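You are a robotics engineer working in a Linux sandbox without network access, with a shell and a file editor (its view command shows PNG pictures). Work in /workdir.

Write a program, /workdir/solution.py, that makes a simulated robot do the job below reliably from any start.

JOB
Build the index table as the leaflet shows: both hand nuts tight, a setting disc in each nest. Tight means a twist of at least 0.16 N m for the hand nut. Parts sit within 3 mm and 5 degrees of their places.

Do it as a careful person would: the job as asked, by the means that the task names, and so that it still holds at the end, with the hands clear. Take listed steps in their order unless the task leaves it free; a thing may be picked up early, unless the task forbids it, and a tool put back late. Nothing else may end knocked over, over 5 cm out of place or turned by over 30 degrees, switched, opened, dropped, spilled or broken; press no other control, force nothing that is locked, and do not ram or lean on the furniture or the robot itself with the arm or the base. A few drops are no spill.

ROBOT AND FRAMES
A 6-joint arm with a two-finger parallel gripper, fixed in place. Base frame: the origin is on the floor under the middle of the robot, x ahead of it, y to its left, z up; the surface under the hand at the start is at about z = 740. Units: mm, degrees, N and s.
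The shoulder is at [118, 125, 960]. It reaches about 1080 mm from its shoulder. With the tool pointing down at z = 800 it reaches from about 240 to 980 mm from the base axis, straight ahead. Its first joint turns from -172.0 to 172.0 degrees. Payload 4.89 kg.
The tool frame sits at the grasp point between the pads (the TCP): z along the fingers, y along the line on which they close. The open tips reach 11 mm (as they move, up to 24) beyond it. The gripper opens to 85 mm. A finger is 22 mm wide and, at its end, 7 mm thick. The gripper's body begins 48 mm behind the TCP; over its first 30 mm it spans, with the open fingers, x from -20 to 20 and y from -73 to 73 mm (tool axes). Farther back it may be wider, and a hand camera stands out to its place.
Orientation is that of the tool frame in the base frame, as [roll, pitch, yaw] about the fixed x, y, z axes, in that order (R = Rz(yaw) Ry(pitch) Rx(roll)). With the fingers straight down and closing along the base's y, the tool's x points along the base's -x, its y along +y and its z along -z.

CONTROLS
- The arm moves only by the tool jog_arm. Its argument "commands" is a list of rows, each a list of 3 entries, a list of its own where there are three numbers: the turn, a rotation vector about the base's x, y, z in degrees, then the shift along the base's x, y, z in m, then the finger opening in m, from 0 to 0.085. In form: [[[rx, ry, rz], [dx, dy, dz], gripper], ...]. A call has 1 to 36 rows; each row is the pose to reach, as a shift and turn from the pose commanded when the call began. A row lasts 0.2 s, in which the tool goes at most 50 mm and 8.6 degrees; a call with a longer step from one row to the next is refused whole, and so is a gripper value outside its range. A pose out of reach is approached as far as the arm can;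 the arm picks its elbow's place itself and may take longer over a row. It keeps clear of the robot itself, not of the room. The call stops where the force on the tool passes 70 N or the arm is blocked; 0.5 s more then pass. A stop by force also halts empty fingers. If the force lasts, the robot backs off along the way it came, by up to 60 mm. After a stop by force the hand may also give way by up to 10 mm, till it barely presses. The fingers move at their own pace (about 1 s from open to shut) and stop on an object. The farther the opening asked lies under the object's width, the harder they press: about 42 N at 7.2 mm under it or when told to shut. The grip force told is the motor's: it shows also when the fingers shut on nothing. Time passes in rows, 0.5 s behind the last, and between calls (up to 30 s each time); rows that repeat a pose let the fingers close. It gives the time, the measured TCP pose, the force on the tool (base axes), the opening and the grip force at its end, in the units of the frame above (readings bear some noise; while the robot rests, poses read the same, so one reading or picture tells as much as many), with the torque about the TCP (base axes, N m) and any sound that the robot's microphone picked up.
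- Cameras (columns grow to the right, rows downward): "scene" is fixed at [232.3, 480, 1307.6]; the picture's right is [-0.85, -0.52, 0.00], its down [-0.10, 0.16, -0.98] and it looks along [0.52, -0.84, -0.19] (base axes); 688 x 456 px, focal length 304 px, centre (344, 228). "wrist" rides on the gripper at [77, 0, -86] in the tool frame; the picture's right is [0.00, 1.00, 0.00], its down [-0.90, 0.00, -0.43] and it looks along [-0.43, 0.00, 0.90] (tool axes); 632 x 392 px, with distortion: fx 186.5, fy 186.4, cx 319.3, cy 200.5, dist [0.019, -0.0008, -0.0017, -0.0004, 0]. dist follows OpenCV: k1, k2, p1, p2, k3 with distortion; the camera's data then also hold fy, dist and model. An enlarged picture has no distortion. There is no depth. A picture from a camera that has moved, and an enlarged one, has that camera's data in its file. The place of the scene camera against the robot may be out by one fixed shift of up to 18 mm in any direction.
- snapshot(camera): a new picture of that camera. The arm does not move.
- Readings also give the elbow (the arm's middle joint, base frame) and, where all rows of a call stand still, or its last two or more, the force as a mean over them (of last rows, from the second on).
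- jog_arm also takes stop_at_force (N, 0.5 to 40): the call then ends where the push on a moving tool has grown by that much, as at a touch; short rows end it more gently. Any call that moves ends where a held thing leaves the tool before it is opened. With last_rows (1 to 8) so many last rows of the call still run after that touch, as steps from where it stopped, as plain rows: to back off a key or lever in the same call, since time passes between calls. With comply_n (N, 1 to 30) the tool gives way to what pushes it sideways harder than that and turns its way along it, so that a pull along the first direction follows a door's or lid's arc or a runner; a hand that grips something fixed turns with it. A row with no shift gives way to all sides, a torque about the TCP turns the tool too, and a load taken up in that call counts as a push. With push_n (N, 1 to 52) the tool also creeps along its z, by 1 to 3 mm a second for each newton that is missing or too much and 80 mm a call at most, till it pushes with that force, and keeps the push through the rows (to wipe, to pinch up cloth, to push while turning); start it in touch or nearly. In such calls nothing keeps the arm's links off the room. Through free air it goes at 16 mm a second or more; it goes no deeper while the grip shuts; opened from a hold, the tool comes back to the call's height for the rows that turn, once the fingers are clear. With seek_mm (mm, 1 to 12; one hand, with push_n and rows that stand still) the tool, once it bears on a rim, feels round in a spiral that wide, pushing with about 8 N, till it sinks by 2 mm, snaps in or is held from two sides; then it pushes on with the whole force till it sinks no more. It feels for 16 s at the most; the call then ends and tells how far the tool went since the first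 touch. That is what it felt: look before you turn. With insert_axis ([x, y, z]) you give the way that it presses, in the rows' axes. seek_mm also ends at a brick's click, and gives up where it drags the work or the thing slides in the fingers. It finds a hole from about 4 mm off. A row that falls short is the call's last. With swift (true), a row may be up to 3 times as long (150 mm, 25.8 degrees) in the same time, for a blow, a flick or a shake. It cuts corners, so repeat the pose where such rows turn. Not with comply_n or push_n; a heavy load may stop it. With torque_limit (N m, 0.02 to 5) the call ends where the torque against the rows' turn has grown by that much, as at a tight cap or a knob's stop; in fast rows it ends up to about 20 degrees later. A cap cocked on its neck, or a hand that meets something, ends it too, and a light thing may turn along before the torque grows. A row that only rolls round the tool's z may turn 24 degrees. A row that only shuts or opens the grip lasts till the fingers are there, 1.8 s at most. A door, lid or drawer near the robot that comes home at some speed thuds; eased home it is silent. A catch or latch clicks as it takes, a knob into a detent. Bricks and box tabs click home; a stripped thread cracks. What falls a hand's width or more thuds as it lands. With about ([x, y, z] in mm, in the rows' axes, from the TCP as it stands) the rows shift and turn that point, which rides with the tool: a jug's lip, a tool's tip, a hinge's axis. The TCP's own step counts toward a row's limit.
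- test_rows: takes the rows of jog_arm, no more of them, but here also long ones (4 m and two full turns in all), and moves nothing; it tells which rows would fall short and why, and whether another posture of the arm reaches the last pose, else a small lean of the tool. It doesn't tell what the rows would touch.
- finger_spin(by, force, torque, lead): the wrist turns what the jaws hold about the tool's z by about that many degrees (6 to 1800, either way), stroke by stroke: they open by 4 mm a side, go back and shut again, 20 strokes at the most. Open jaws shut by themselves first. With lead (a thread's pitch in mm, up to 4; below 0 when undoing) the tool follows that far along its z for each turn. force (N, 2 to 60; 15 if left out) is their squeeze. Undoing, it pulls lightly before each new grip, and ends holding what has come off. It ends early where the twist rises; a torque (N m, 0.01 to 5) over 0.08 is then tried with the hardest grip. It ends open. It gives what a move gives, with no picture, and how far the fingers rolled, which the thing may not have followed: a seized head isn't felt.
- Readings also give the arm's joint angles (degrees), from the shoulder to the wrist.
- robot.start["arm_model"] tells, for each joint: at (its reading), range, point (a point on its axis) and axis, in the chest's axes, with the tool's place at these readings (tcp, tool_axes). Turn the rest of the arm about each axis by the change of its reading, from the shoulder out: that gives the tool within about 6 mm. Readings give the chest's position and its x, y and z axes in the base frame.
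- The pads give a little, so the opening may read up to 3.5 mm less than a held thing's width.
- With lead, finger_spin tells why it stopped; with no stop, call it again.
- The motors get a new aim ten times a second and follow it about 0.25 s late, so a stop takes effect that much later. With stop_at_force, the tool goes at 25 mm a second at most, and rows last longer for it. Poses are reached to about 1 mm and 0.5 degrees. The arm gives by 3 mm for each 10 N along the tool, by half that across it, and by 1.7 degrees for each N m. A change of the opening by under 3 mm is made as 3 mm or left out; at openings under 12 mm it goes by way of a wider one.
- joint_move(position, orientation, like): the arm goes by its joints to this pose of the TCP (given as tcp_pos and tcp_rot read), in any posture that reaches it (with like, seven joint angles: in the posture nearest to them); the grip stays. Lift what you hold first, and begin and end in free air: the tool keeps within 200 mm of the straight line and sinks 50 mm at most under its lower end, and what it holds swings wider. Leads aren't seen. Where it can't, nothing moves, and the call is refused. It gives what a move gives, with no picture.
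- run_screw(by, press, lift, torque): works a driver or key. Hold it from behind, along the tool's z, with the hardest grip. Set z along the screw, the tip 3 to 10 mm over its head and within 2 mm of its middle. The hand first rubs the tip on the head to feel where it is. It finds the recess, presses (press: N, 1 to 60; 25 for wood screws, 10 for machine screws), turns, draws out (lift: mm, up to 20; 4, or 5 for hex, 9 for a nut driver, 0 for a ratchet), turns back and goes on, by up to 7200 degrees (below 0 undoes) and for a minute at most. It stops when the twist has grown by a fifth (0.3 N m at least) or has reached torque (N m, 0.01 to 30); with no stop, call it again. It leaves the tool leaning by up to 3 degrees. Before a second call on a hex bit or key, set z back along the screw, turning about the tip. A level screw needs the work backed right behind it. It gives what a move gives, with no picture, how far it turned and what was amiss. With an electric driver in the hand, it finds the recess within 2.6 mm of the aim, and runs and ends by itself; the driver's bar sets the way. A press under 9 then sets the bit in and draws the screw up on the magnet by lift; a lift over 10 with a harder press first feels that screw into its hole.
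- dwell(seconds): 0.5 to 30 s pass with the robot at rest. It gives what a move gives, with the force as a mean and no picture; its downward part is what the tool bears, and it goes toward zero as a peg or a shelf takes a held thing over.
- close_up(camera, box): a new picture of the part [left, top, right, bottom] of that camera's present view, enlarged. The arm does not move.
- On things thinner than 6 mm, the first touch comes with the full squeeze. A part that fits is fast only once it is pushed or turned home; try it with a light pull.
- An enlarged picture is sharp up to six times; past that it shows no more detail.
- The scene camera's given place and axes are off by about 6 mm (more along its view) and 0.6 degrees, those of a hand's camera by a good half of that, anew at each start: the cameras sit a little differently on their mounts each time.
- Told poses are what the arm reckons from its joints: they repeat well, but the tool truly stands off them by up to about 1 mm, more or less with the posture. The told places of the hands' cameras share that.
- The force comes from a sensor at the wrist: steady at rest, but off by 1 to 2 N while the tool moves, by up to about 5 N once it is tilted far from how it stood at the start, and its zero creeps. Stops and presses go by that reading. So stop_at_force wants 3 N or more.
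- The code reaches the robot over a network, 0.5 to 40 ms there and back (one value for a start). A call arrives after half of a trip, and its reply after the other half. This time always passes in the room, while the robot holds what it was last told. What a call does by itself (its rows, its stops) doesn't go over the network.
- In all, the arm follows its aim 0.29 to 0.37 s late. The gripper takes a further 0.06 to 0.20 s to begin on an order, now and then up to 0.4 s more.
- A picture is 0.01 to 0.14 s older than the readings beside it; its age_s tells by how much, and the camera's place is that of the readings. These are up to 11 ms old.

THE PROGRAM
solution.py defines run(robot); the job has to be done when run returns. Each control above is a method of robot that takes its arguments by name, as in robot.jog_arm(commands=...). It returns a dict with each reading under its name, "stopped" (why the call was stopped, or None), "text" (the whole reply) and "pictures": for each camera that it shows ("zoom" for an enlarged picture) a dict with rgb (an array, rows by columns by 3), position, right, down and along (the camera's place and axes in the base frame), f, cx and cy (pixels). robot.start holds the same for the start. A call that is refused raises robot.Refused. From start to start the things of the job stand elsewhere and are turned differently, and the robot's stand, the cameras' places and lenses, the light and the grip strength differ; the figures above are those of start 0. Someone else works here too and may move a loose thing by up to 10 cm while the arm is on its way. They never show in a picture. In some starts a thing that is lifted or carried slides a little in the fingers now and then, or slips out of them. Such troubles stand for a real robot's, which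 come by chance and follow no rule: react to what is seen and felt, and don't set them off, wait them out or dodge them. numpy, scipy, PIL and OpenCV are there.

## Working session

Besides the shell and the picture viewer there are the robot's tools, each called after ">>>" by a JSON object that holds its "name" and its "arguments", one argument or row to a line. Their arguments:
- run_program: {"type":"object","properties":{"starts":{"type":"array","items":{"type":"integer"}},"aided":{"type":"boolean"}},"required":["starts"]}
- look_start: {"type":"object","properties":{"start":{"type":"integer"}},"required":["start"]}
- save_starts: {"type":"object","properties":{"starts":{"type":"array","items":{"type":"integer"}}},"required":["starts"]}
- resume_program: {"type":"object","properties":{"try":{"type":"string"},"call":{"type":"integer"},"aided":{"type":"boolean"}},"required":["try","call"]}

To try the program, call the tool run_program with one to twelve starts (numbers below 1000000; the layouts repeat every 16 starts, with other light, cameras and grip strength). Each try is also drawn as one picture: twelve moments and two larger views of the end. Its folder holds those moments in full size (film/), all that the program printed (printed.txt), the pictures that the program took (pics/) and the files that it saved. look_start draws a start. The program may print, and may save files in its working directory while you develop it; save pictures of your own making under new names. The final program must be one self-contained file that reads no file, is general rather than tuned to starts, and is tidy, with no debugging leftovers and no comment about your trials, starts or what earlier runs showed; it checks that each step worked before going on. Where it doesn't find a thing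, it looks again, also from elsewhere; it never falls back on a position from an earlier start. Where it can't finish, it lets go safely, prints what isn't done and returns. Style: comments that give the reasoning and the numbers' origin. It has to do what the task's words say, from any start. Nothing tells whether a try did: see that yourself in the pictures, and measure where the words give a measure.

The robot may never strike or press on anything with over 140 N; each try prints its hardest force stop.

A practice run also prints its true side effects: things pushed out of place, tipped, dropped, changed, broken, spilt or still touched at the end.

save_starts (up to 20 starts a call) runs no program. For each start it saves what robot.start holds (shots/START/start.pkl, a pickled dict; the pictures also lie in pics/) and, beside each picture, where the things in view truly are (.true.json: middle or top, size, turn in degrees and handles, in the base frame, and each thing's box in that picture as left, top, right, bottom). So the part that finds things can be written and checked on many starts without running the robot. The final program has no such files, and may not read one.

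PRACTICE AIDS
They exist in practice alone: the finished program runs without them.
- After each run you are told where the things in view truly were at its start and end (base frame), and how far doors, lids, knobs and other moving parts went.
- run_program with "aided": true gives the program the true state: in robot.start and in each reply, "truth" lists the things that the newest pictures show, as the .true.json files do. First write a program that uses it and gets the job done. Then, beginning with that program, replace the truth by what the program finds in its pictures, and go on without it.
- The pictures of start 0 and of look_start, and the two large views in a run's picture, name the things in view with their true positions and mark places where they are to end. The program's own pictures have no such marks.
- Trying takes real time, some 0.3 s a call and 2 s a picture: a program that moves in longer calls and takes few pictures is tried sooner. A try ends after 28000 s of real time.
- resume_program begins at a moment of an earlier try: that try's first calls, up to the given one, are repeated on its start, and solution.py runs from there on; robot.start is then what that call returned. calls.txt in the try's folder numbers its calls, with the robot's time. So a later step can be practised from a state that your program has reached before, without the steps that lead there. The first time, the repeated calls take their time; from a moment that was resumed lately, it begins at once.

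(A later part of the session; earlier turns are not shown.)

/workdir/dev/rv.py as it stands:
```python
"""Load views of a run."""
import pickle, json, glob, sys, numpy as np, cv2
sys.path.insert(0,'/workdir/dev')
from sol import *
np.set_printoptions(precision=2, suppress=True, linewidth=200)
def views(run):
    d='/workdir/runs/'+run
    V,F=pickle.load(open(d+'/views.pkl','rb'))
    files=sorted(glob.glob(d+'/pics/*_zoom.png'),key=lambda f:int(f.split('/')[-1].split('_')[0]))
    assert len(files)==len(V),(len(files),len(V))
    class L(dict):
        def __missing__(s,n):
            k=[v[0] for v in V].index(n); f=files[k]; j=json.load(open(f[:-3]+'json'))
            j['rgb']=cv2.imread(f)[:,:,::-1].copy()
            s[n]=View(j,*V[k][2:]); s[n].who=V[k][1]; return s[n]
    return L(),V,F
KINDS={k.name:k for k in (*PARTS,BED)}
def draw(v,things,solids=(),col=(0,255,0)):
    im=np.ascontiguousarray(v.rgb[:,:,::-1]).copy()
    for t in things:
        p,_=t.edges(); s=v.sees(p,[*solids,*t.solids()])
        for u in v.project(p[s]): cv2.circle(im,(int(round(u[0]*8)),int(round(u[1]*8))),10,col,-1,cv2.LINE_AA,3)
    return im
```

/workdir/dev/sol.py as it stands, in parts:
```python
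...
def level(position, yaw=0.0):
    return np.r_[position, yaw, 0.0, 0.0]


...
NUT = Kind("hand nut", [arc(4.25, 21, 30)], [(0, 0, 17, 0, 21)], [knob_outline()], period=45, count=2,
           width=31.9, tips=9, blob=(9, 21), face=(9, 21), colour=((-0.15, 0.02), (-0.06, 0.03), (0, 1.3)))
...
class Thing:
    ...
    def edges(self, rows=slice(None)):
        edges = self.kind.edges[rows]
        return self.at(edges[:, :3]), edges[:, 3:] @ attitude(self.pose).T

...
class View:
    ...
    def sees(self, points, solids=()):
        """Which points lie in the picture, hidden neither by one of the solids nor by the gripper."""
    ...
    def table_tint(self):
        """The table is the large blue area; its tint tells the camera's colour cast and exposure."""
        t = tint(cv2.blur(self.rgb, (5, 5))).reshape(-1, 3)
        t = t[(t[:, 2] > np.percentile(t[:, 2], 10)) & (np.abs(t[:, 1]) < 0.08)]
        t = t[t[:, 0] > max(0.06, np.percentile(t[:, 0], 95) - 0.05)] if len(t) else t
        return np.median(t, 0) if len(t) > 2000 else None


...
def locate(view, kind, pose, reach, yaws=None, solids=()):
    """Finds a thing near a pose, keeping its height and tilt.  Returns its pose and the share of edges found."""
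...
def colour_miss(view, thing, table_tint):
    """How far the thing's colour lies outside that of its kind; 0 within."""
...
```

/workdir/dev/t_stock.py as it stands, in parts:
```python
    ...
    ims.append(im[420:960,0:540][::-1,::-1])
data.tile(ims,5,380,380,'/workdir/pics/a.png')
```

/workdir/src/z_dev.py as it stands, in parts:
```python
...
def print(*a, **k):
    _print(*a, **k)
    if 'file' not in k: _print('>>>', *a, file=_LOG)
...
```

```bash
cd /workdir; grep -n "tighten\|pull_tight\|>>>\|driver_error\|aim_driver\|key_pulley" runs/018_start1/dev.txt | cut -c1-230 | tail -75
```

```text
134:#99 t=161.6 key_pulley<put_on n=6 p=[ 511.5 -483.3  834. ] y=129.3 l=0.2 e=[-0.4 -0.3 -0.1] r=[0.2 0.  0.3] F=[-1.3, 0.5, 4.0] T=[0.09, -0.03, 0.04] w=38.8  
135:#100 t=163.4 key_pulley<put_on n=6 p=[ 511.5 -482.9  831. ] y=121.9 l=0.3 e=[-0.4  0.1 -3. ] r=[-0.2 -0.   0.2] F=[0.1, 0.1, -1.0] T=[-0.03, 0.02, -0.01] w=38.8  
136:#101 t=165.2 key_pulley<put_on n=6 p=[ 512.  -483.1  826.2] y=129.6 l=0.1 e=[ 0.1 -0.1 -4.8] r=[ 0.1  0.1 -0.3] F=[-0.6, 0.4, 3.9] T=[0.06, 0.02, -0.03] w=38.8  
137:#102 picture driver_error<aim_driver
138:   locate driver_error driver wheel q=0.36 x [ 511.69 -482.72  767.32  141.71    0.      0.  ] d [-0.1  -0.13  0.    4.58]
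161:#118 t=188.3 tighten<put_on n=6 p=[ 511.4 -482.3  858.1] y=-20.7 l=-0.1 e=[ 0.1  0.  -0.5] r=[ 0.1 -0.1 -0.2] F=[-0.2, 0.5, 3.6] T=[-0.21, 0.14, 0.04] w=32.5  
162:#119 t=189.9 set_opening<tighten n=1 p=[ 511.2 -482.6  857.2] y=-20.8 l=-0.1 e=[-0.1 -0.3 -0.9] r=[-0.  -0.1  0.3] F=[-0.1, -0.1, 0.1] T=[-0.01, -0.04, 0.02] w=45.2  
163:#120 t=191.9 tighten<put_on n=7 p=[ 511.  -483.   856.7] y=136.8 l=-0.0 e=[-0.3 -0.6 -1.1] r=[-0.1  0.2  0.3] F=[0.3, -0.3, -0.4] T=[0.02, 0.04, 0.0] w=45.2  
164:#121 t=193.7 tighten<put_on n=5 p=[ 511.9 -483.1  856.9] y=-110.7 l=-0.0 e=[ 0.6 -0.7 -0.9] r=[-0.  -0.2 -0. ] F=[-0.1, 0.3, -1.0] T=[-0.07, -0.01, 0.0] w=45.2  
165:#122 t=195.1 set_opening<tighten n=1 p=[ 511.2 -482.9  857. ] y=-110.7 l=-0.1 e=[-0.3 -0.3 -0.5] r=[ 0.  -0.   0.1] F=[-3.0, 0.5, -0.1] T=[0.09, 0.01, 0.03] w=32.0  
166:#123 t=197.3 tighten<put_on n=7 p=[ 511.4 -482.2  856.2] y=91.8 l=-0.1 e=[ 0.   0.5 -1.1] r=[ 0.1  0.1 -0.3] F=[-3.0, 2.5, 3.9] T=[-0.01, 0.07, 0.03] w=32.0  
167:#124 t=199.1 tighten<put_on n=5 p=[ 511.6 -482.6  855.9] y=-20.7 l=-0.1 e=[ 0.2  0.1 -1.4] r=[ 0.1 -0.  -0. ] F=[-1.0, 0.0, 4.3] T=[0.11, 0.0, 0.05] w=32.0  
168:#125 t=200.7 set_opening<tighten n=1 p=[ 511.5 -482.6  853.9] y=-20.7 l=-0.1 e=[ 0.1  0.1 -2. ] r=[ 0.1 -0.   0.3] F=[0.1, -0.4, -0.2] T=[0.02, 0.01, 0.02] w=44.8  
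169:#126 t=202.7 tighten<put_on n=7 p=[ 511.5 -482.6  854. ] y=136.9 l=-0.1 e=[ 0.1  0.1 -1.2] r=[ 0.1 -0.1  0.2] F=[-0.7, -0.5, -0.5] T=[0.05, -0.1, 0.01] w=44.8  
170:#127 t=204.3 tighten<put_on n=5 p=[ 511.5 -482.4  854.9] y=-110.6 l=-0.1 e=[ 0.1  0.3 -0.3] r=[0.1 0.1 0.3] F=[0.1, -0.1, -0.8] T=[-0.01, 0.0, 0.02] w=44.8  
171:#128 t=205.7 set_opening<tighten n=1 p=[ 511.4 -482.4  855. ] y=-110.5 l=-0.1 e=[-0.1  0.2 -0.1] r=[0.1 0.2 0.1] F=[-1.1, 0.2, -0.5] T=[0.0, -0.02, 0.02] w=32.0  
172:#129 t=208.0 tighten<put_on n=7 p=[ 511.3 -482.6  854.4] y=92.0 l=-0.2 e=[-0.1 -0.1 -0.7] r=[ 0.1 -0.1 -0.1] F=[-0.9, 1.1, 4.0] T=[0.04, 0.04, 0.04] w=32.0  
173:#130 t=209.7 tighten<put_on n=5 p=[ 511.1 -482.5  854.1] y=-20.5 l=-0.2 e=[-0.3  0.  -1. ] r=[ 0.  0. -0.] F=[-3.8, 2.3, 4.5] T=[0.03, -0.04, 0.05] w=32.0  
174:#131 t=211.4 set_opening<tighten n=1 p=[ 511.  -482.5  854.1] y=-20.5 l=-0.2 e=[-0.4  0.   0. ] r=[ 0.   0.  -0.2] F=[-0.3, -0.1, -0.2] T=[0.01, -0.05, 0.01] w=44.8  
175:#132 t=213.4 tighten<put_on n=7 p=[ 511.5 -482.5  852.5] y=137.0 l=-0.2 e=[ 0.2  0.  -1.6] r=[-0.2 -0.   0. ] F=[0.3, -0.1, -0.7] T=[-0.01, 0.04, 0.01] w=44.8  
176:#133 t=215.0 tighten<put_on n=5 p=[ 511.6 -482.4  852.9] y=-110.5 l=-0.2 e=[ 0.3  0.1 -1.2] r=[-0.1 -0.2  0.1] F=[-0.1, -0.2, -0.8] T=[0.0, -0.02, 0.01] w=44.8  
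177:#134 t=216.4 set_opening<tighten n=1 p=[ 511.2 -482.3  852.9] y=-110.5 l=-0.2 e=[-0.2  0.2 -0.8] r=[-0.1 -0.1  0.1] F=[-2.0, 0.7, -0.6] T=[0.0, 0.03, 0.0] w=32.0  
178:#135 t=220.2 tighten<put_on n=14 p=[ 511.2 -482.7  852.3] y=92.0 l=-0.1 e=[-0.1 -0.3 -1.1] r=[ 0.   0.1 -0. ] F=[-1.1, 1.2, 3.9] T=[0.02, 0.01, 0.04] w=32.0  
179:#136 t=222.8 tighten<put_on n=10 p=[ 511.2 -482.4  852. ] y=-20.5 l=-0.1 e=[-0.1  0.  -1.4] r=[ 0.2 -0.  -0.1] F=[-3.6, 1.4, 2.3] T=[0.01, -0.01, 0.02] w=32.0  
180:#137 t=224.7 set_opening<tighten n=1 p=[ 510.9 -482.6  851. ] y=-20.5 l=-0.2 e=[-0.4 -0.2 -1. ] r=[ 0.2 -0.1 -0.1] F=[-0.2, -0.5, 0.1] T=[0.06, -0.04, -0.01] w=44.8  
181:#138 t=226.7 tighten<put_on n=7 p=[ 511.8 -482.3  850.5] y=137.0 l=-0.1 e=[ 0.6  0.2 -1.1] r=[ 0.1 -0.2 -0.1] F=[0.0, -0.5, -0.7] T=[0.06, -0.02, 0.01] w=44.8  
182:#139 t=228.3 tighten<put_on n=5 p=[ 511.9 -482.5  850.6] y=-110.5 l=-0.1 e=[ 0.7 -0.  -1. ] r=[ 0.2  0.1 -0.1] F=[-0.5, -0.2, -0.7] T=[0.01, -0.05, 0.0] w=44.8  
183:#140 t=229.7 set_opening<tighten n=1 p=[ 511.5 -482.4  850.6] y=-110.6 l=-0.2 e=[ 0.1  0.1 -0.7] r=[ 0.2  0.2 -0. ] F=[-2.4, 0.5, -0.3] T=[0.03, 0.01, 0.0] w=32.0  
184:#141 t=234.3 tighten<put_on n=14 p=[ 511.4 -482.4  850. ] y=91.9 l=-0.2 e=[-0.1  0.1 -1. ] r=[ 0.1  0.  -0.1] F=[-1.4, 1.2, 3.9] T=[0.0, -0.02, 0.04] w=32.0  
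185:#142 t=237.0 tighten<put_on n=10 p=[ 511.1 -482.6  849.7] y=-20.6 l=-0.2 e=[-0.4 -0.1 -1.3] r=[-0.  -0.1 -0.1] F=[-1.2, 0.9, 4.3] T=[0.06, -0.03, 0.05] w=32.0  
186:#143 t=238.6 set_opening<tighten n=1 p=[ 511.1 -482.5  849.7] y=-20.6 l=-0.2 e=[-0.4 -0.   0. ] r=[-0.  -0.1 -0.1] F=[0.2, -0.1, -0.4] T=[-0.02, 0.01, 0.02] w=44.4  
187:#144 t=240.6 tighten<put_on n=7 p=[ 510.9 -482.8  848. ] y=136.9 l=-0.2 e=[-0.4 -0.3 -1.7] r=[-0.  -0.   0.1] F=[0.6, -0.4, -0.7] T=[0.02, 0.09, 0.01] w=44.4  
188:#145 t=242.2 tighten<put_on n=5 p=[ 512.  -482.3  848.7] y=-110.6 l=-0.2 e=[ 0.7  0.2 -1. ] r=[ 0.1 -0.1  0.3] F=[-0.3, -0.2, -0.5] T=[-0.01, -0.05, -0.01] w=44.4  
189:#146 t=243.6 set_opening<tighten n=1 p=[ 511.5 -482.2  848.4] y=-110.5 l=-0.2 e=[-0.1  0.2 -1. ] r=[0.2 0.2 0.2] F=[-2.9, 0.9, -0.5] T=[0.0, -0.03, 0.0] w=32.0  
190:#147 t=247.8 tighten<put_on n=14 p=[ 511.4 -483.   848.1] y=92.1 l=-0.2 e=[-0.1 -0.7 -0.9] r=[ 0.   0.  -0.1] F=[-1.2, 0.8, 3.8] T=[0.06, -0.03, 0.04] w=32.0  
191:#148 t=250.5 tighten<put_on n=10 p=[ 511.2 -482.6  847.7] y=-20.4 l=-0.2 e=[-0.3 -0.3 -1.3] r=[0.1 0.1 0.1] F=[-3.9, 3.0, 3.9] T=[-0.01, 0.0, 0.03] w=32.0  
192:#149 t=252.1 set_opening<tighten n=1 p=[ 511.9 -482.6  845.8] y=-20.4 l=-0.3 e=[ 0.4 -0.3 -1.9] r=[ 0.1 -0.   0.1] F=[0.0, 0.0, -0.1] T=[-0.03, 0.0, 0.01] w=45.6  
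193:#150 t=254.2 tighten<put_on n=7 p=[ 511.7 -482.5  845.8] y=137.1 l=-0.3 e=[ 0.  -0.1 -1.2] r=[-0.2  0.3 -0.2] F=[-0.2, -0.4, -0.5] T=[0.03, -0.03, 0.01] w=45.6  
194:#151 t=255.8 tighten<put_on n=5 p=[ 512.  -482.3  846.6] y=-110.4 l=-0.3 e=[ 0.3  0.1 -0.4] r=[-0.2 -0.2  0.2] F=[-0.1, -0.1, -0.9] T=[0.01, -0.01, 0.02] w=45.6  
195:#152 t=257.2 set_opening<tighten n=1 p=[ 511.7 -482.1  846.6] y=-110.3 l=-0.3 e=[-0.1  0.3 -0.3] r=[-0.1 -0.1  0.1] F=[-1.8, 0.7, -0.7] T=[-0.02, 0.07, 0.04] w=32.0  
196:#153 t=260.7 tighten<put_on n=14 p=[ 511.7 -482.6  846.1] y=92.2 l=-0.2 e=[-0.1 -0.3 -0.7] r=[0.  0.3 0.1] F=[-0.8, 1.4, 3.9] T=[0.0, -0.01, 0.04] w=31.6  
197:#154 t=263.3 tighten<put_on n=10 p=[ 511.1 -482.5  845.9] y=-20.3 l=-0.2 e=[-0.7 -0.2 -0.9] r=[ 0.2 -0.  -0.3] F=[-4.7, 1.5, 4.4] T=[0.36, -0.21, 0.04] w=31.6  
198:#155 t=265.1 set_opening<tighten n=1 p=[ 512.  -482.6  844.7] y=-20.4 l=-0.3 e=[ 0.2 -0.3 -1.2] r=[-0.3  0.1 -0.2] F=[-0.5, -0.5, -0.1] T=[0.03, -0.07, 0.0] w=45.2  
199:#156 t=267.1 tighten<put_on n=7 p=[ 511.6 -482.6  844.2] y=137.0 l=-0.3 e=[-0.2 -0.2 -1.3] r=[-0.  -0.2  0.3] F=[0.3, -0.2, -0.2] T=[0.01, 0.04, 0.02] w=45.2  
200:#157 t=268.8 tighten<put_on n=5 p=[ 511.5 -482.4  844.7] y=-110.5 l=-0.3 e=[-0.3 -0.  -0.8] r=[0.1 0.1 0.3] F=[0.0, -0.1, -0.5] T=[-0.02, 0.0, 0.02] w=45.2  
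201:#158 t=270.2 set_opening<tighten n=1 p=[ 511.4 -482.4  844.8] y=-110.4 l=-0.3 e=[-0.3 -0.  -0.4] r=[0.  0.1 0.1] F=[-0.5, 0.1, -0.3] T=[-0.02, 0.0, 0.03] w=31.6  
202:#159 t=273.6 tighten<put_on n=14 p=[ 511.3 -482.6  844.2] y=92.2 l=-0.3 e=[-0.3 -0.2 -0.9] r=[-0.1 -0.  -0.1] F=[-1.1, 1.2, 4.0] T=[0.05, 0.0, 0.02] w=31.6  
203:#160 t=276.2 tighten<put_on n=10 p=[ 511.3 -482.5  844. ] y=-20.3 l=-0.3 e=[-0.3 -0.1 -1.1] r=[ 0.1  0.1 -0.4] F=[-3.2, 1.4, 2.9] T=[0.02, -0.04, 0.04] w=31.6  
204:#161 t=277.8 set_opening<tighten n=1 p=[ 511.2 -482.4  842.8] y=-20.5 l=-0.3 e=[-0.4 -0.  -1.2] r=[ 0.1 -0.1 -0.1] F=[-0.6, -0.2, -0.2] T=[-0.01, -0.08, 0.02] w=45.2  
205:#162 t=279.9 tighten<put_on n=7 p=[ 511.9 -482.7  842.5] y=137.0 l=-0.3 e=[ 0.4 -0.3 -1.1] r=[ 0.  -0.1 -0.1] F=[0.0, 0.4, -0.8] T=[-0.07, 0.0, 0.02] w=45.2  
206:#163 t=281.5 tighten<put_on n=5 p=[ 511.7 -482.5  842.7] y=-110.5 l=-0.3 e=[ 0.2 -0.1 -0.9] r=[-0.2  0.1  0.4] F=[-0.6, -0.3, -0.5] T=[0.01, -0.09, 0.01] w=45.2  
207:#164 t=283.1 set_opening<tighten n=1 p=[ 511.3 -482.6  842.4] y=-110.4 l=-0.2 e=[-0.2 -0.2 -0.9] r=[-0.   0.1  0.2] F=[-2.6, 0.3, -0.7] T=[0.08, 0.0, 0.03] w=31.6  
208:#165 t=286.0 tighten<put_on n=14 p=[ 511.3 -482.6  842. ] y=92.2 l=-0.2 e=[-0.2 -0.1 -1. ] r=[ 0.2 -0.1 42. ] F=[-1.1, 0.2, -0.6] T=[-0.02, -0.09, -0.18] w=31.6 in row 12: the torque grew by the amount asked; the  
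209:#166 t=287.2 pull_tight<tighten n=3 p=[ 511.3 -482.6  842. ] y=131.2 l=-0.1 e=[-0.2 -0.1  0. ] r=[ 0.1 -0.1  0.8] F=[0.2, 0.0, -1.2] T=[-0.04, 0.06, 0.21] w=31.6  
210:#167 t=288.4 pull_tight<tighten n=3 p=[ 511.3 -482.6  842. ] y=128.5 l=-0.1 e=[-0.1 -0.1  0. ] r=[ 0.1 -0.2  0.6] F=[-0.1, -0.1, -0.6] T=[-0.02, 0.0, 0.25] w=31.6  
211:#168 t=289.6 pull_tight<tighten n=3 p=[ 511.3 -482.6  842. ] y=127.2 l=-0.1 e=[-0.1 -0.   0. ] r=[ 0.1 -0.2  0.6] F=[0.0, -0.2, -0.5] T=[0.03, 0.0, 0.27] w=31.6  
268:#209 t=360.6 tighten<put_on n=6 p=[ 588.3 -554.1  863.4] y=-5.7 l=-0.1 e=[-0.2  0.1 -0.5] r=[ 0.   0.1 -0. ] F=[0.2, 0.5, 4.1] T=[0.04, 0.04, 0.03] w=32.0  
269:#210 t=362.1 set_opening<tighten n=1 p=[ 588.3 -554.1  863.4] y=-5.7 l=-0.1 e=[-0.2  0.1  0. ] r=[-0.  -0.  -0.2] F=[-0.2, 0.1, -0.1] T=[-0.03, -0.04, 0.0] w=45.2  
270:#211 t=364.2 tighten<put_on n=7 p=[ 588.2 -554.3  861.6] y=151.7 l=-0.1 e=[-0.2 -0.1 -1.8] r=[-0.1  0.1  0.3] F=[-0.5, -0.1, -0.3] T=[0.0, -0.07, 0.01] w=45.2  
271:#212 t=365.8 tighten<put_on n=5 p=[ 588.1 -554.3  861.5] y=-95.8 l=-0.1 e=[-0.3 -0.1 -1.9] r=[ 0.1 -0.   0.1] F=[0.1, -0.6, -0.6] T=[0.06, 0.01, 0.0] w=45.2  
272:#213 t=367.6 set_opening<tighten n=1 p=[ 588.2 -554.2  862.5] y=-95.7 l=-0.1 e=[-0.1  0.  -0.2] r=[ 0.  -0.   0.1] F=[0.8, -0.7, 0.4] T=[0.04, 0.02, 0.01] w=32.0  
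273:#214 t=370.7 tighten<put_on n=7 p=[ 588.  -554.   862.1] y=106.8 l=-0.2 e=[-0.3  0.2 -0.6] r=[-0.  -0.1 -0.1] F=[-0.9, 0.7, 5.5] T=[0.15, -0.02, 0.04] w=32.0  
274:#215 t=372.5 tighten<put_on n=5 p=[ 588.2 -554.1  861.7] y=-5.7 l=-0.2 e=[-0.1  0.1 -1. ] r=[0.  0.  0.2] F=[0.3, 0.8, 3.7] T=[0.04, 0.06, 0.02] w=32.0  
275:#216 t=374.1 set_opening<tighten n=1 p=[ 588.2 -554.1  861.7] y=-5.6 l=-0.2 e=[-0.1  0.1  0. ] r=[0.  0.  0.1] F=[0.0, 0.0, -0.9] T=[-0.02, 0.01, -0.01] w=45.2  
276:#217 t=376.1 tighten<put_on n=7 p=[ 588.5 -554.2  859.1] y=151.9 l=-0.2 e=[ 0.3 -0.  -2.6] r=[ 0.2 -0.1  0.1] F=[0.0, -0.3, -0.7] T=[0.01, 0.0, 0.0] w=45.2  
277:#218 t=376.1 tighten<put_on n=5 p=[ 588.5 -554.2  859.1] y=-95.6 l=-0.2 e=[ 0.3 -0.  -2.6] r=[   0.2    0.1 -112.4] F=[0.0, -0.3, -0.7] T=[0.01, 0.0, 0.0] w=45.2  
278:>>> hand nut on the star post: a move was refused: row 1 steps farther than a row can; nothing moved
293:>>> Not done (the hand nut lies out of reach): hand nut on the star post, disc nest 1, disc nest 2, disc nest 3, disc nest 4, setting disc 1, setting disc 2, setting disc 3, setting disc 4
```

```bash
cd /workdir; sed -n 278,300p runs/018_start1/dev.txt | cut -c1-600; grep -n "stock" runs/018_start*/dev.txt | cut -c1-100; cat > dev/t2.py <<'E'
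from rv import *
L,V,F=views('018_start1')
ims=[]
for n,name,p0,x,q,solids in F:
    if n==102:
        v=L[n]; t=Thing(KINDS[name],x)
        p,_=t.edges(); print(n,q,v.sees(p,[*solids,*t.solids()]).sum(),len(p))
        ims.append(draw(v,[t],solids))
print([(v[0],v[1]) for v in V if v[0]>218])
cv2.imwrite('/workdir/pics/a.png',np.hstack(ims))
E
cd dev; python3 t2.py
```

```text
>>> hand nut on the star post: a move was refused: row 1 steps farther than a row can; nothing moved
#219 t=376.9 set_opening<let_go n=1 p=[ 588.5 -554.1  859.1] y=152.0 l=-0.2 e=[0.  0.1 0. ] r=[-0.3  0.1 -0.1] F=[-0.1, -0.6, -0.5] T=[0.07, -0.02, 0.01] w=44.8  
#220 t=377.8 rise<let_go n=1 p=[ 588.3 -554.   890.3] y=152.0 l=-0.2 e=[-0.2  0.2 -0. ] r=[-0.3  0.1 -0.1] F=[0.1, -0.5, -0.9] T=[0.03, 0.02, -0.01] w=44.8  
#221 t=379.2 rise<overview n=1 p=[ 588.3 -554.   890.4] y=151.9 l=-0.3 e=[-0.1  0.1  0.1] r=[-0.3  0.  -0. ] F=[-0.1, -0.7, -1.3] T=[0.06, 0.0, -0.01] w=84.8  
#222 t=383.4 travel<overview n=18 p=[ 483.3 -536.1 1190.5] y=-134.0 l=0.0 e=[0.1 0.  0.2] r=[-0.1 -0.   0. ] F=[0.4, -0.3, -0.8] T=[0.03, 0.06, -0.02] w=84.8  
#223 picture overview<look_again
#224 t=386.4 travel<overview n=11 p=[ 246.7 -678.  1190.4] y=-156.0 l=0.0 e=[-0.5  0.1  0.1] r=[-0.1 -0.  -0.1] F=[0.2, 0.0, -0.3] T=[-0.04, 0.03, 0.0] w=84.8  
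#225 picture overview<look_again
#226 t=389.3 travel<overview n=11 p=[ -25. -721. 1190.] y=-178.0 l=0.0 e=[-0.2  0.3 -0.3] r=[0.2 0.3 0.1] F=[0.3, -0.5, -0.7] T=[0.05, 0.04, 0.01] w=84.8  
#227 picture overview<look_again
#228 t=394.8 travel<overview n=24 p=[ 649.3 -316.  1190.6] y=-112.0 l=0.0 e=[0.5 0.1 0.3] r=[0.3 0.1 0. ] F=[0.1, -0.1, -0.5] T=[-0.02, 0.01, 0.0] w=84.8  
#229 picture overview<look_again
#230 t=397.7 travel<overview n=11 p=[ 719.3  -50.  1190. ] y=-90.0 l=0.0 e=[-0.7  0.  -0.3] r=[-0.2  0.1 -0. ] F=[0.1, -0.7, -0.4] T=[0.05, 0.0, 0.02] w=84.8  
#231 picture overview<look_again
   stock missing [] [('setting disc', 154.0, -788.0), ('disc nest', 689.0, -236.0), ('setting disc', 174.0, -887.0), ('setting disc', 226.0, -983.0), ('disc nest', 805.0, -125.0), ('disc nest', 850.0, -462.0), ('setting disc', 295.0, -791.0), ('disc nest', 707.0, -349.0), ('hand nut', 458.0, -1059.0)]
>>> Not done (the hand nut lies out of reach): hand nut on the star post, disc nest 1, disc nest 2, disc nest 3, disc nest 4, setting disc 1, setting disc 2, setting disc 3, setting disc 4
#232 t=400.9 set_opening<let_go n=1 p=[ 719.2  -50.2 1190. ] y=-90.0 l=0.1 e=[-0.6 -0.2 -0.2] r=[-0.1  0.1 -0. ] F=[0.1, -0.5, -0.4] T=[0.03, 0.0, 0.02] w=84.8  
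runs/018_start0/dev.txt:24:   stock missing [] [('short bush', 419.0, -468.0), ('driver wheel', 286.
runs/018_start0/dev.txt:556:   stock missing [] [('setting disc', 238.0, -838.0)]
runs/018_start1/dev.txt:28:   stock missing [] [('short bush', 382.0, -388.0), ('driver wheel', 237.
runs/018_start1/dev.txt:292:   stock missing [] [('setting disc', 154.0, -788.0), ('disc nest', 689.
runs/018_start4/dev.txt:24:   stock missing [] [('driver wheel', 141.0, -552.0), ('tall bush', 332.0
runs/018_start4/dev.txt:54:   stock missing ['tall bush'] [('short bush', 460.0, -290.0), ('driver w
102 0.36404356 84 144
[(223, 'overview<look_again'), (225, 'overview<look_again'), (227, 'overview<look_again'), (229, 'overview<look_again'), (231, 'overview<look_again')]
```

View /workdir/pics/a.png

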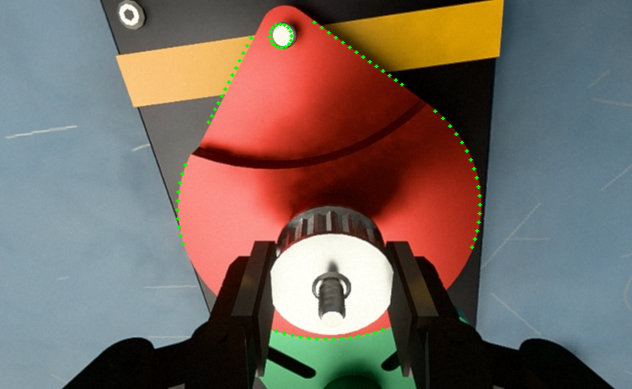

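```bash
cd /workdir; cat > dev/t2.py <<'E'
from rv import *
L,V,F=views('018_start1')
ims=[]
for n in (223,225):
    v=L[n]; t=Thing(NUT,level([458,-1059,740.2]))
    pose,q=locate(v,NUT,t.pose,5); t.pose=pose
    print(n,pose,q,colour_miss(v,t,v.table_tint()))
    ims.append(draw(v,[t]))
m=cv2.imread('/workdir/runs/018_start1/map231.png')[420:,:500]
m=cv2.resize(m,None,fx=392/m.shape[0],fy=392/m.shape[0])
cv2.imwrite('/workdir/pics/a.png',np.hstack(ims+[m[:392]]))
E
cd dev; python3 t2.py
```

```text
223 [  449.16 -1067.84   740.2      0.       0.       0.  ] 0.0 1.0
225 [  458.49 -1059.03   740.2     37.1      0.       0.  ] 0.44294277 0.0Traceback (most recent call last):
  File "/workdir/dev/t2.py", line 11, in <module>
    cv2.imwrite('/workdir/pics/a.png',np.hstack(ims+[m[:392]]))
                                      ~~~~~~~~~^^^^^^^^^^^^^^^
    return _nx.concatenate(arrs, 1, dtype=dtype, casting=casting)
           ~~~~~~~~~~~~~~~^^^^^^^^^^^^^^^^^^^^^^^^^^^^^^^^^^^^^^^
ValueError: all the input array dimensions except for the concatenation axis must match exactly, but along dimension 0, the array at index 0 has size 389 and the array at index 2 has size 392
```

View /workdir/pics/a.png

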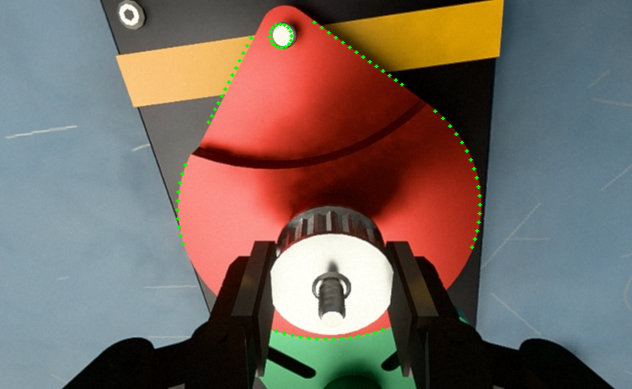

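```bash
cd /workdir/dev; sed -i 's/m\[:392\]/m[:389]/' t2.py; python3 t2.py
```

```text
223 [  449.16 -1067.84   740.2      0.       0.       0.  ] 0.0 1.0
225 [  458.49 -1059.03   740.2     37.1      0.       0.  ] 0.44294277 0.0
```

View /workdir/pics/a.png

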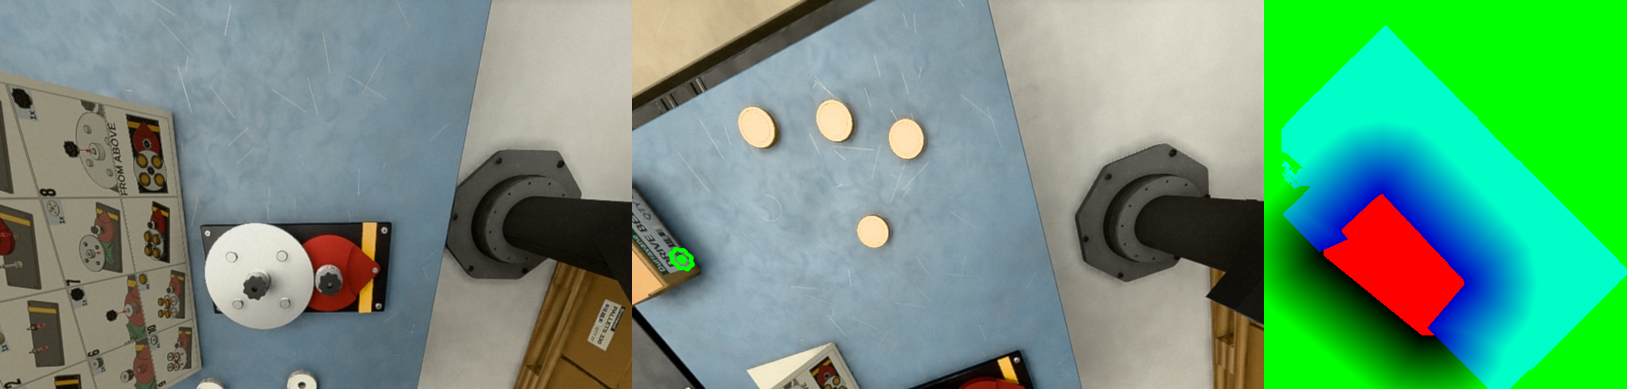

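```bash
cd /workdir; sed -n 25,95p runs/018_start4/dev.txt | cut -c1-200 | grep -v "picture\|travel<overview"
```

```text
#23 t=50.5 travel<pick n=23 p=[ 331.3 -325.6  811.8] y=112.5 l=0.0 e=[-0.5 -0.2 -0.1] r=[-0.2  0.  -0.3] F=[0.6, 0.3, -0.5] T=[-0.05, 0.09, -0.01] w=85.1  
   locate pick tall bush q=0.78 x [ 331.72 -324.69  740.88    0.      0.      0.  ] d [-0.04  0.73  0.    0.  ]
#25 t=52.0 pick<put_on n=4 p=[ 331.9 -324.7  792.4] y=112.5 l=0.0 e=[ 0.2 -0.  -0.2] r=[-0.2  0.   0.1] F=[0.6, 0.1, -0.2] T=[-0.02, 0.08, -0.01] w=44.2  
#26 t=53.6 pick<put_on n=5 p=[ 331.7 -324.5  771.6] y=112.5 l=0.0 e=[-0.   0.2 -0. ] r=[0.3 0.  0.1] F=[0.3, 0.1, -0.3] T=[-0.02, 0.05, 0.01] w=44.2  
   locate pick tall bush q=0.93 x [ 331.42 -324.88  740.88    0.      0.      0.  ] d [-0.3  -0.19  0.    0.  ]
#28 t=55.2 set_opening<pick n=1 p=[ 331.7 -324.6  771.7] y=112.5 l=0.1 e=[-0.   0.   0.1] r=[ 0.3 -0.1  0.1] F=[0.1, -0.2, 0.1] T=[0.02, 0.04, 0.0] w=25.6  
#29 t=59.5 travel<carry n=18 p=[ 541.8 -473.6  882.9] y=130.8 l=0.3 e=[ 0.4 -0.4  0.2] r=[-0.1  0.  -0.2] F=[0.1, 0.7, -0.2] T=[-0.11, 0.02, -0.02] w=25.6  
   fit check_work assembly q=0.95 x [ 504.56 -514.26  740.88  228.17    0.      0.  ] d [-0.28  0.05  0.   -0.06  0.    0.  ]
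   locate check_grip tall bush q=0.88 x [ 541.88 -473.5   852.08   18.     -0.14    0.01] d [-0.01  0.29  0.    0.  ]
   refine check_grip tall bush q=0.90 x [ 541.94 -473.56  851.95   18.     -0.07    0.06] d [ 0.06 -0.06 -0.13  0.    0.07  0.04]
#32 t=60.6 thread_on<put_on n=2 p=[ 540.7 -473.3  871.3] y=130.8 l=0.3 e=[-0.5  0.2 -0.4] r=[-0.1  0.  -0.2] F=[0.0, 0.1, 0.1] T=[-0.01, 0.01, 0.0] w=25.6  
#33 t=62.6 lower<thread_on n=18 p=[ 541.  -473.3  847.3] y=130.8 l=0.3 e=[-0.2  0.2 54.9] r=[-0.1  0.1 -0.2] F=[0.1, 0.8, 1.1] T=[-0.14, 0.05, -0.04] w=7.7 in row 7: the held thing left the tool; the 
>>> tall bush: the part left the fingers
#34 t=64.0 set_opening<let_go n=1 p=[ 541.  -473.3  847.3] y=130.6 l=0.3 e=[0. 0. 0.] r=[-0.1  0.1 -0. ] F=[0.0, 0.4, 0.2] T=[-0.06, 0.02, -0.01] w=40.3  
#35 t=65.0 rise<let_go n=2 p=[ 540.8 -473.2  891.3] y=130.6 l=0.3 e=[-0.2  0.1  0.4] r=[-0.1  0.  -0. ] F=[0.0, 0.4, -0.5] T=[-0.06, 0.0, -0.01] w=40.3  
   stock missing ['tall bush'] [('short bush', 460.0, -290.0), ('driver wheel', 141.0, -552.0), ('star wheel', 339.0, -697.0), ('toothed pulley', 238.0, -454.0), ('hand nut', 93.0, -716.0), ('hand nut
#46 t=93.6 travel<hunt n=21 p=[ 551.5 -462.8  930.4] y=-136.0 l=0.0 e=[-0.3 -0.1 -0.5] r=[-0.2 -0.2  0.3] F=[0.3, 0.0, -0.1] T=[0.0, 0.05, -0.03] w=84.8  
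#48 t=97.8 travel<hunt n=18 p=[ 549.7 -485.9  931. ] y=124.0 l=0.0 e=[ 0.3 -0.3  0.1] r=[-0.1  0.1 -0.2] F=[-0.5, 0.7, -0.2] T=[-0.1, -0.06, -0.01] w=84.8  
#50 t=102.1 travel<hunt n=18 p=[ 527.9 -479.3  931.4] y=24.0 l=0.0 e=[ 0.6 -0.   0.5] r=[-0.   0.1  0.2] F=[0.1, -0.7, -0.3] T=[0.11, 0.02, 0.0] w=84.8  
   fit hunt tall bush q=0.72 x [ 541.73 -473.71  756.84    0.     -0.81   -1.23] d [ 0.69 -0.54  0.97  0.   -0.81 -1.23]
   refine hunt tall bush q=0.77 x [ 541.47 -473.79  757.13    0.     -1.14   -0.52] d [-0.26 -0.08  0.28  0.   -0.33  0.72]
   fit hunt tall bush q=0.32 x [ 547.36 -364.41  742.94    0.      6.96    9.1 ] d [-1.19  3.75  2.07  0.    6.96  9.1 ]
   refine hunt tall bush q=0.32 x [ 547.36 -364.3   742.62    0.      6.98    9.24] d [ 0.    0.11 -0.32  0.    0.02  0.13]
   fit hunt tall bush q=0.81 x [ 542.46 -475.4   755.62    0.     -5.57   -2.66] d [ 0.21  0.27 11.74  0.   -5.57 -2.66]
   refine hunt tall bush q=0.82 x [ 542.34 -475.51  755.74    0.     -6.06   -2.17] d [-0.12 -0.12  0.12  0.   -0.5   0.49]
   fit hunt tall bush q=0.31 x [ 636.99 -451.06  742.94    0.      2.05   29.45] d [-6.65  2.11  2.07  0.    2.05 29.45]
   refine hunt tall bush q=0.31 x [ 636.89 -451.04  743.08    0.      2.13   29.68] d [-0.1   0.02  0.14  0.    0.09  0.23]
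   fit hunt tall bush q=0.22 x [ 639.38 -452.61  750.21    0.      4.96    8.39] d [ 0.74 -0.65  0.33  0.    4.96  8.39]
   refine hunt tall bush q=0.24 x [ 639.65 -452.6   749.62    0.      5.07    8.48] d [ 0.27  0.01 -0.58  0.    0.11  0.09]
   fit hunt tall bush q=0.31 x [ 547.32 -367.77  744.81    0.     -1.3     5.27] d [-0.03  3.   -5.07  0.   -1.3   5.27]
   refine hunt tall bush q=0.27 x [ 547.21 -367.61  744.44    0.     -1.32    5.4 ] d [-0.11  0.16 -0.37  0.   -0.02  0.13]
   fit hunt tall bush q=0.50 x [ 538.26 -468.98  769.23    0.      6.22    4.1 ] d [-1.59  1.68  1.35  0.    6.22  4.1 ]
   refine hunt tall bush q=0.46 x [ 538.31 -469.07  768.33    0.      6.03    3.97] d [ 0.05 -0.08 -0.9   0.   -0.19 -0.14]
   fit hunt tall bush q=0.00 x [ 667.25 -331.96  743.88    0.      0.      0.  ] d [0. 0. 0. 0. 0. 0.]
   refine hunt tall bush q=0.00 x [ 667.25 -331.96  743.88    0.      0.      0.  ] d [0. 0. 0. 0. 0. 0.]
   fit hunt tall bush q=0.27 x [ 656.88 -343.69  760.31    0.     -1.76   -5.12] d [-4.17 -4.23  7.44  0.   -1.76 -5.12]
   refine hunt tall bush q=0.30 x [ 656.7  -343.56  760.21    0.     -1.74   -5.09] d [-0.18  0.13 -0.1   0.    0.02  0.03]
   fit hunt tall bush q=0.17 x [ 421.63 -373.7   739.75    0.    -11.85    5.71] d [ -2.01  -0.64  -1.13   0.   -11.85   5.71]
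   refine hunt tall bush q=0.20 x [ 421.71 -373.67  739.66    0.    -12.03    5.91] d [ 0.07  0.04 -0.09  0.   -0.18  0.2 ]
   fit hunt tall bush q=0.78 x [ 542.01 -474.11  756.82    0.     -2.24   -2.01] d [ 0.77 -0.83  3.95  0.   -2.24 -2.01]
   refine hunt tall bush q=0.74 x [ 541.63 -474.15  757.09    0.     -2.45   -1.06] d [-0.38 -0.04  0.27  0.   -0.21  0.95]
#53 t=117.2 travel<pick n=17 p=[ 542.  -476.1  826.7] y=120.0 l=0.0 e=[-0.3 -0.6 -0. ] r=[ 0.1 -0.  -0.2] F=[-0.1, -0.3, -0.6] T=[0.03, -0.03, -0.01] w=84.8  
   locate pick tall bush q=0.63 x [ 542.4  -476.42  755.74    0.     -6.06   -2.17] d [ 0.06 -0.91  0.    0.  ]
#55 t=118.8 pick<put_on n=4 p=[ 542.9 -476.1  807.2] y=120.0 l=0.0 e=[ 0.5  0.3 -0.3] r=[ 0.  -0.1 -0.2] F=[0.2, -0.4, -0.2] T=[0.06, 0.03, 0.0] w=43.5  
#56 t=120.4 pick<put_on n=5 p=[ 542.5 -476.7  788.2] y=120.0 l=0.0 e=[ 0.1 -0.3  1.7] r=[-0.  -0.1 -0.2] F=[-0.5, 0.8, 5.0] T=[0.01, 0.02, -0.01] w=43.5  
   locate pick tall bush q=0.72 x [ 542.72 -476.69  755.74    0.     -6.06   -2.17] d [ 0.32 -0.27  0.    0.  ]
#58 t=121.9 set_opening<pick n=1 p=[ 542.5 -476.8  788.3] y=119.9 l=-0.0 e=[ 0.1 -0.3  1.2] r=[-0.1 -0.2 -0.1] F=[0.1, 0.6, 4.3] T=[0.07, 0.08, -0.01] w=25.9  
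#59 t=126.6 withdraw<put_on n=20 p=[ 542.5 -476.6  873.6] y=119.9 l=-0.1 e=[ 0.   0.  -1.1] r=[-0.  -0.1 -0.1] F=[0.0, 0.0, -0.4] T=[-0.02, 0.02, -0.04] w=25.9  
#60 t=129.7 travel<carry n=12 p=[ 393.7 -448.   800.8] y=119.9 l=6.1 e=[-0.6  0.1 -0.4] r=[-0.1  0.3  0.1] F=[0.0, -0.7, 0.1] T=[0.09, 0.01, -0.02] w=25.9  
#61 t=131.9 set_down<put_on n=7 p=[ 394.3 -447.9  771.9] y=119.9 l=6.1 e=[0.  0.2 1.7] r=[-0.   0.2  0.1] F=[0.0, -0.2, 0.5] T=[0.0, 0.0, -0.01] w=25.9 in row 7: the force on the tool changed by as mu
#62 t=133.4 set_opening<release n=1 p=[ 394.2 -448.   771.9] y=119.9 l=6.2 e=[-0.1 -0.1  0. ] r=[ 0.3 -0.4  0. ] F=[-0.1, 0.0, -0.2] T=[-0.01, -0.01, -0.01] w=38.1  
```

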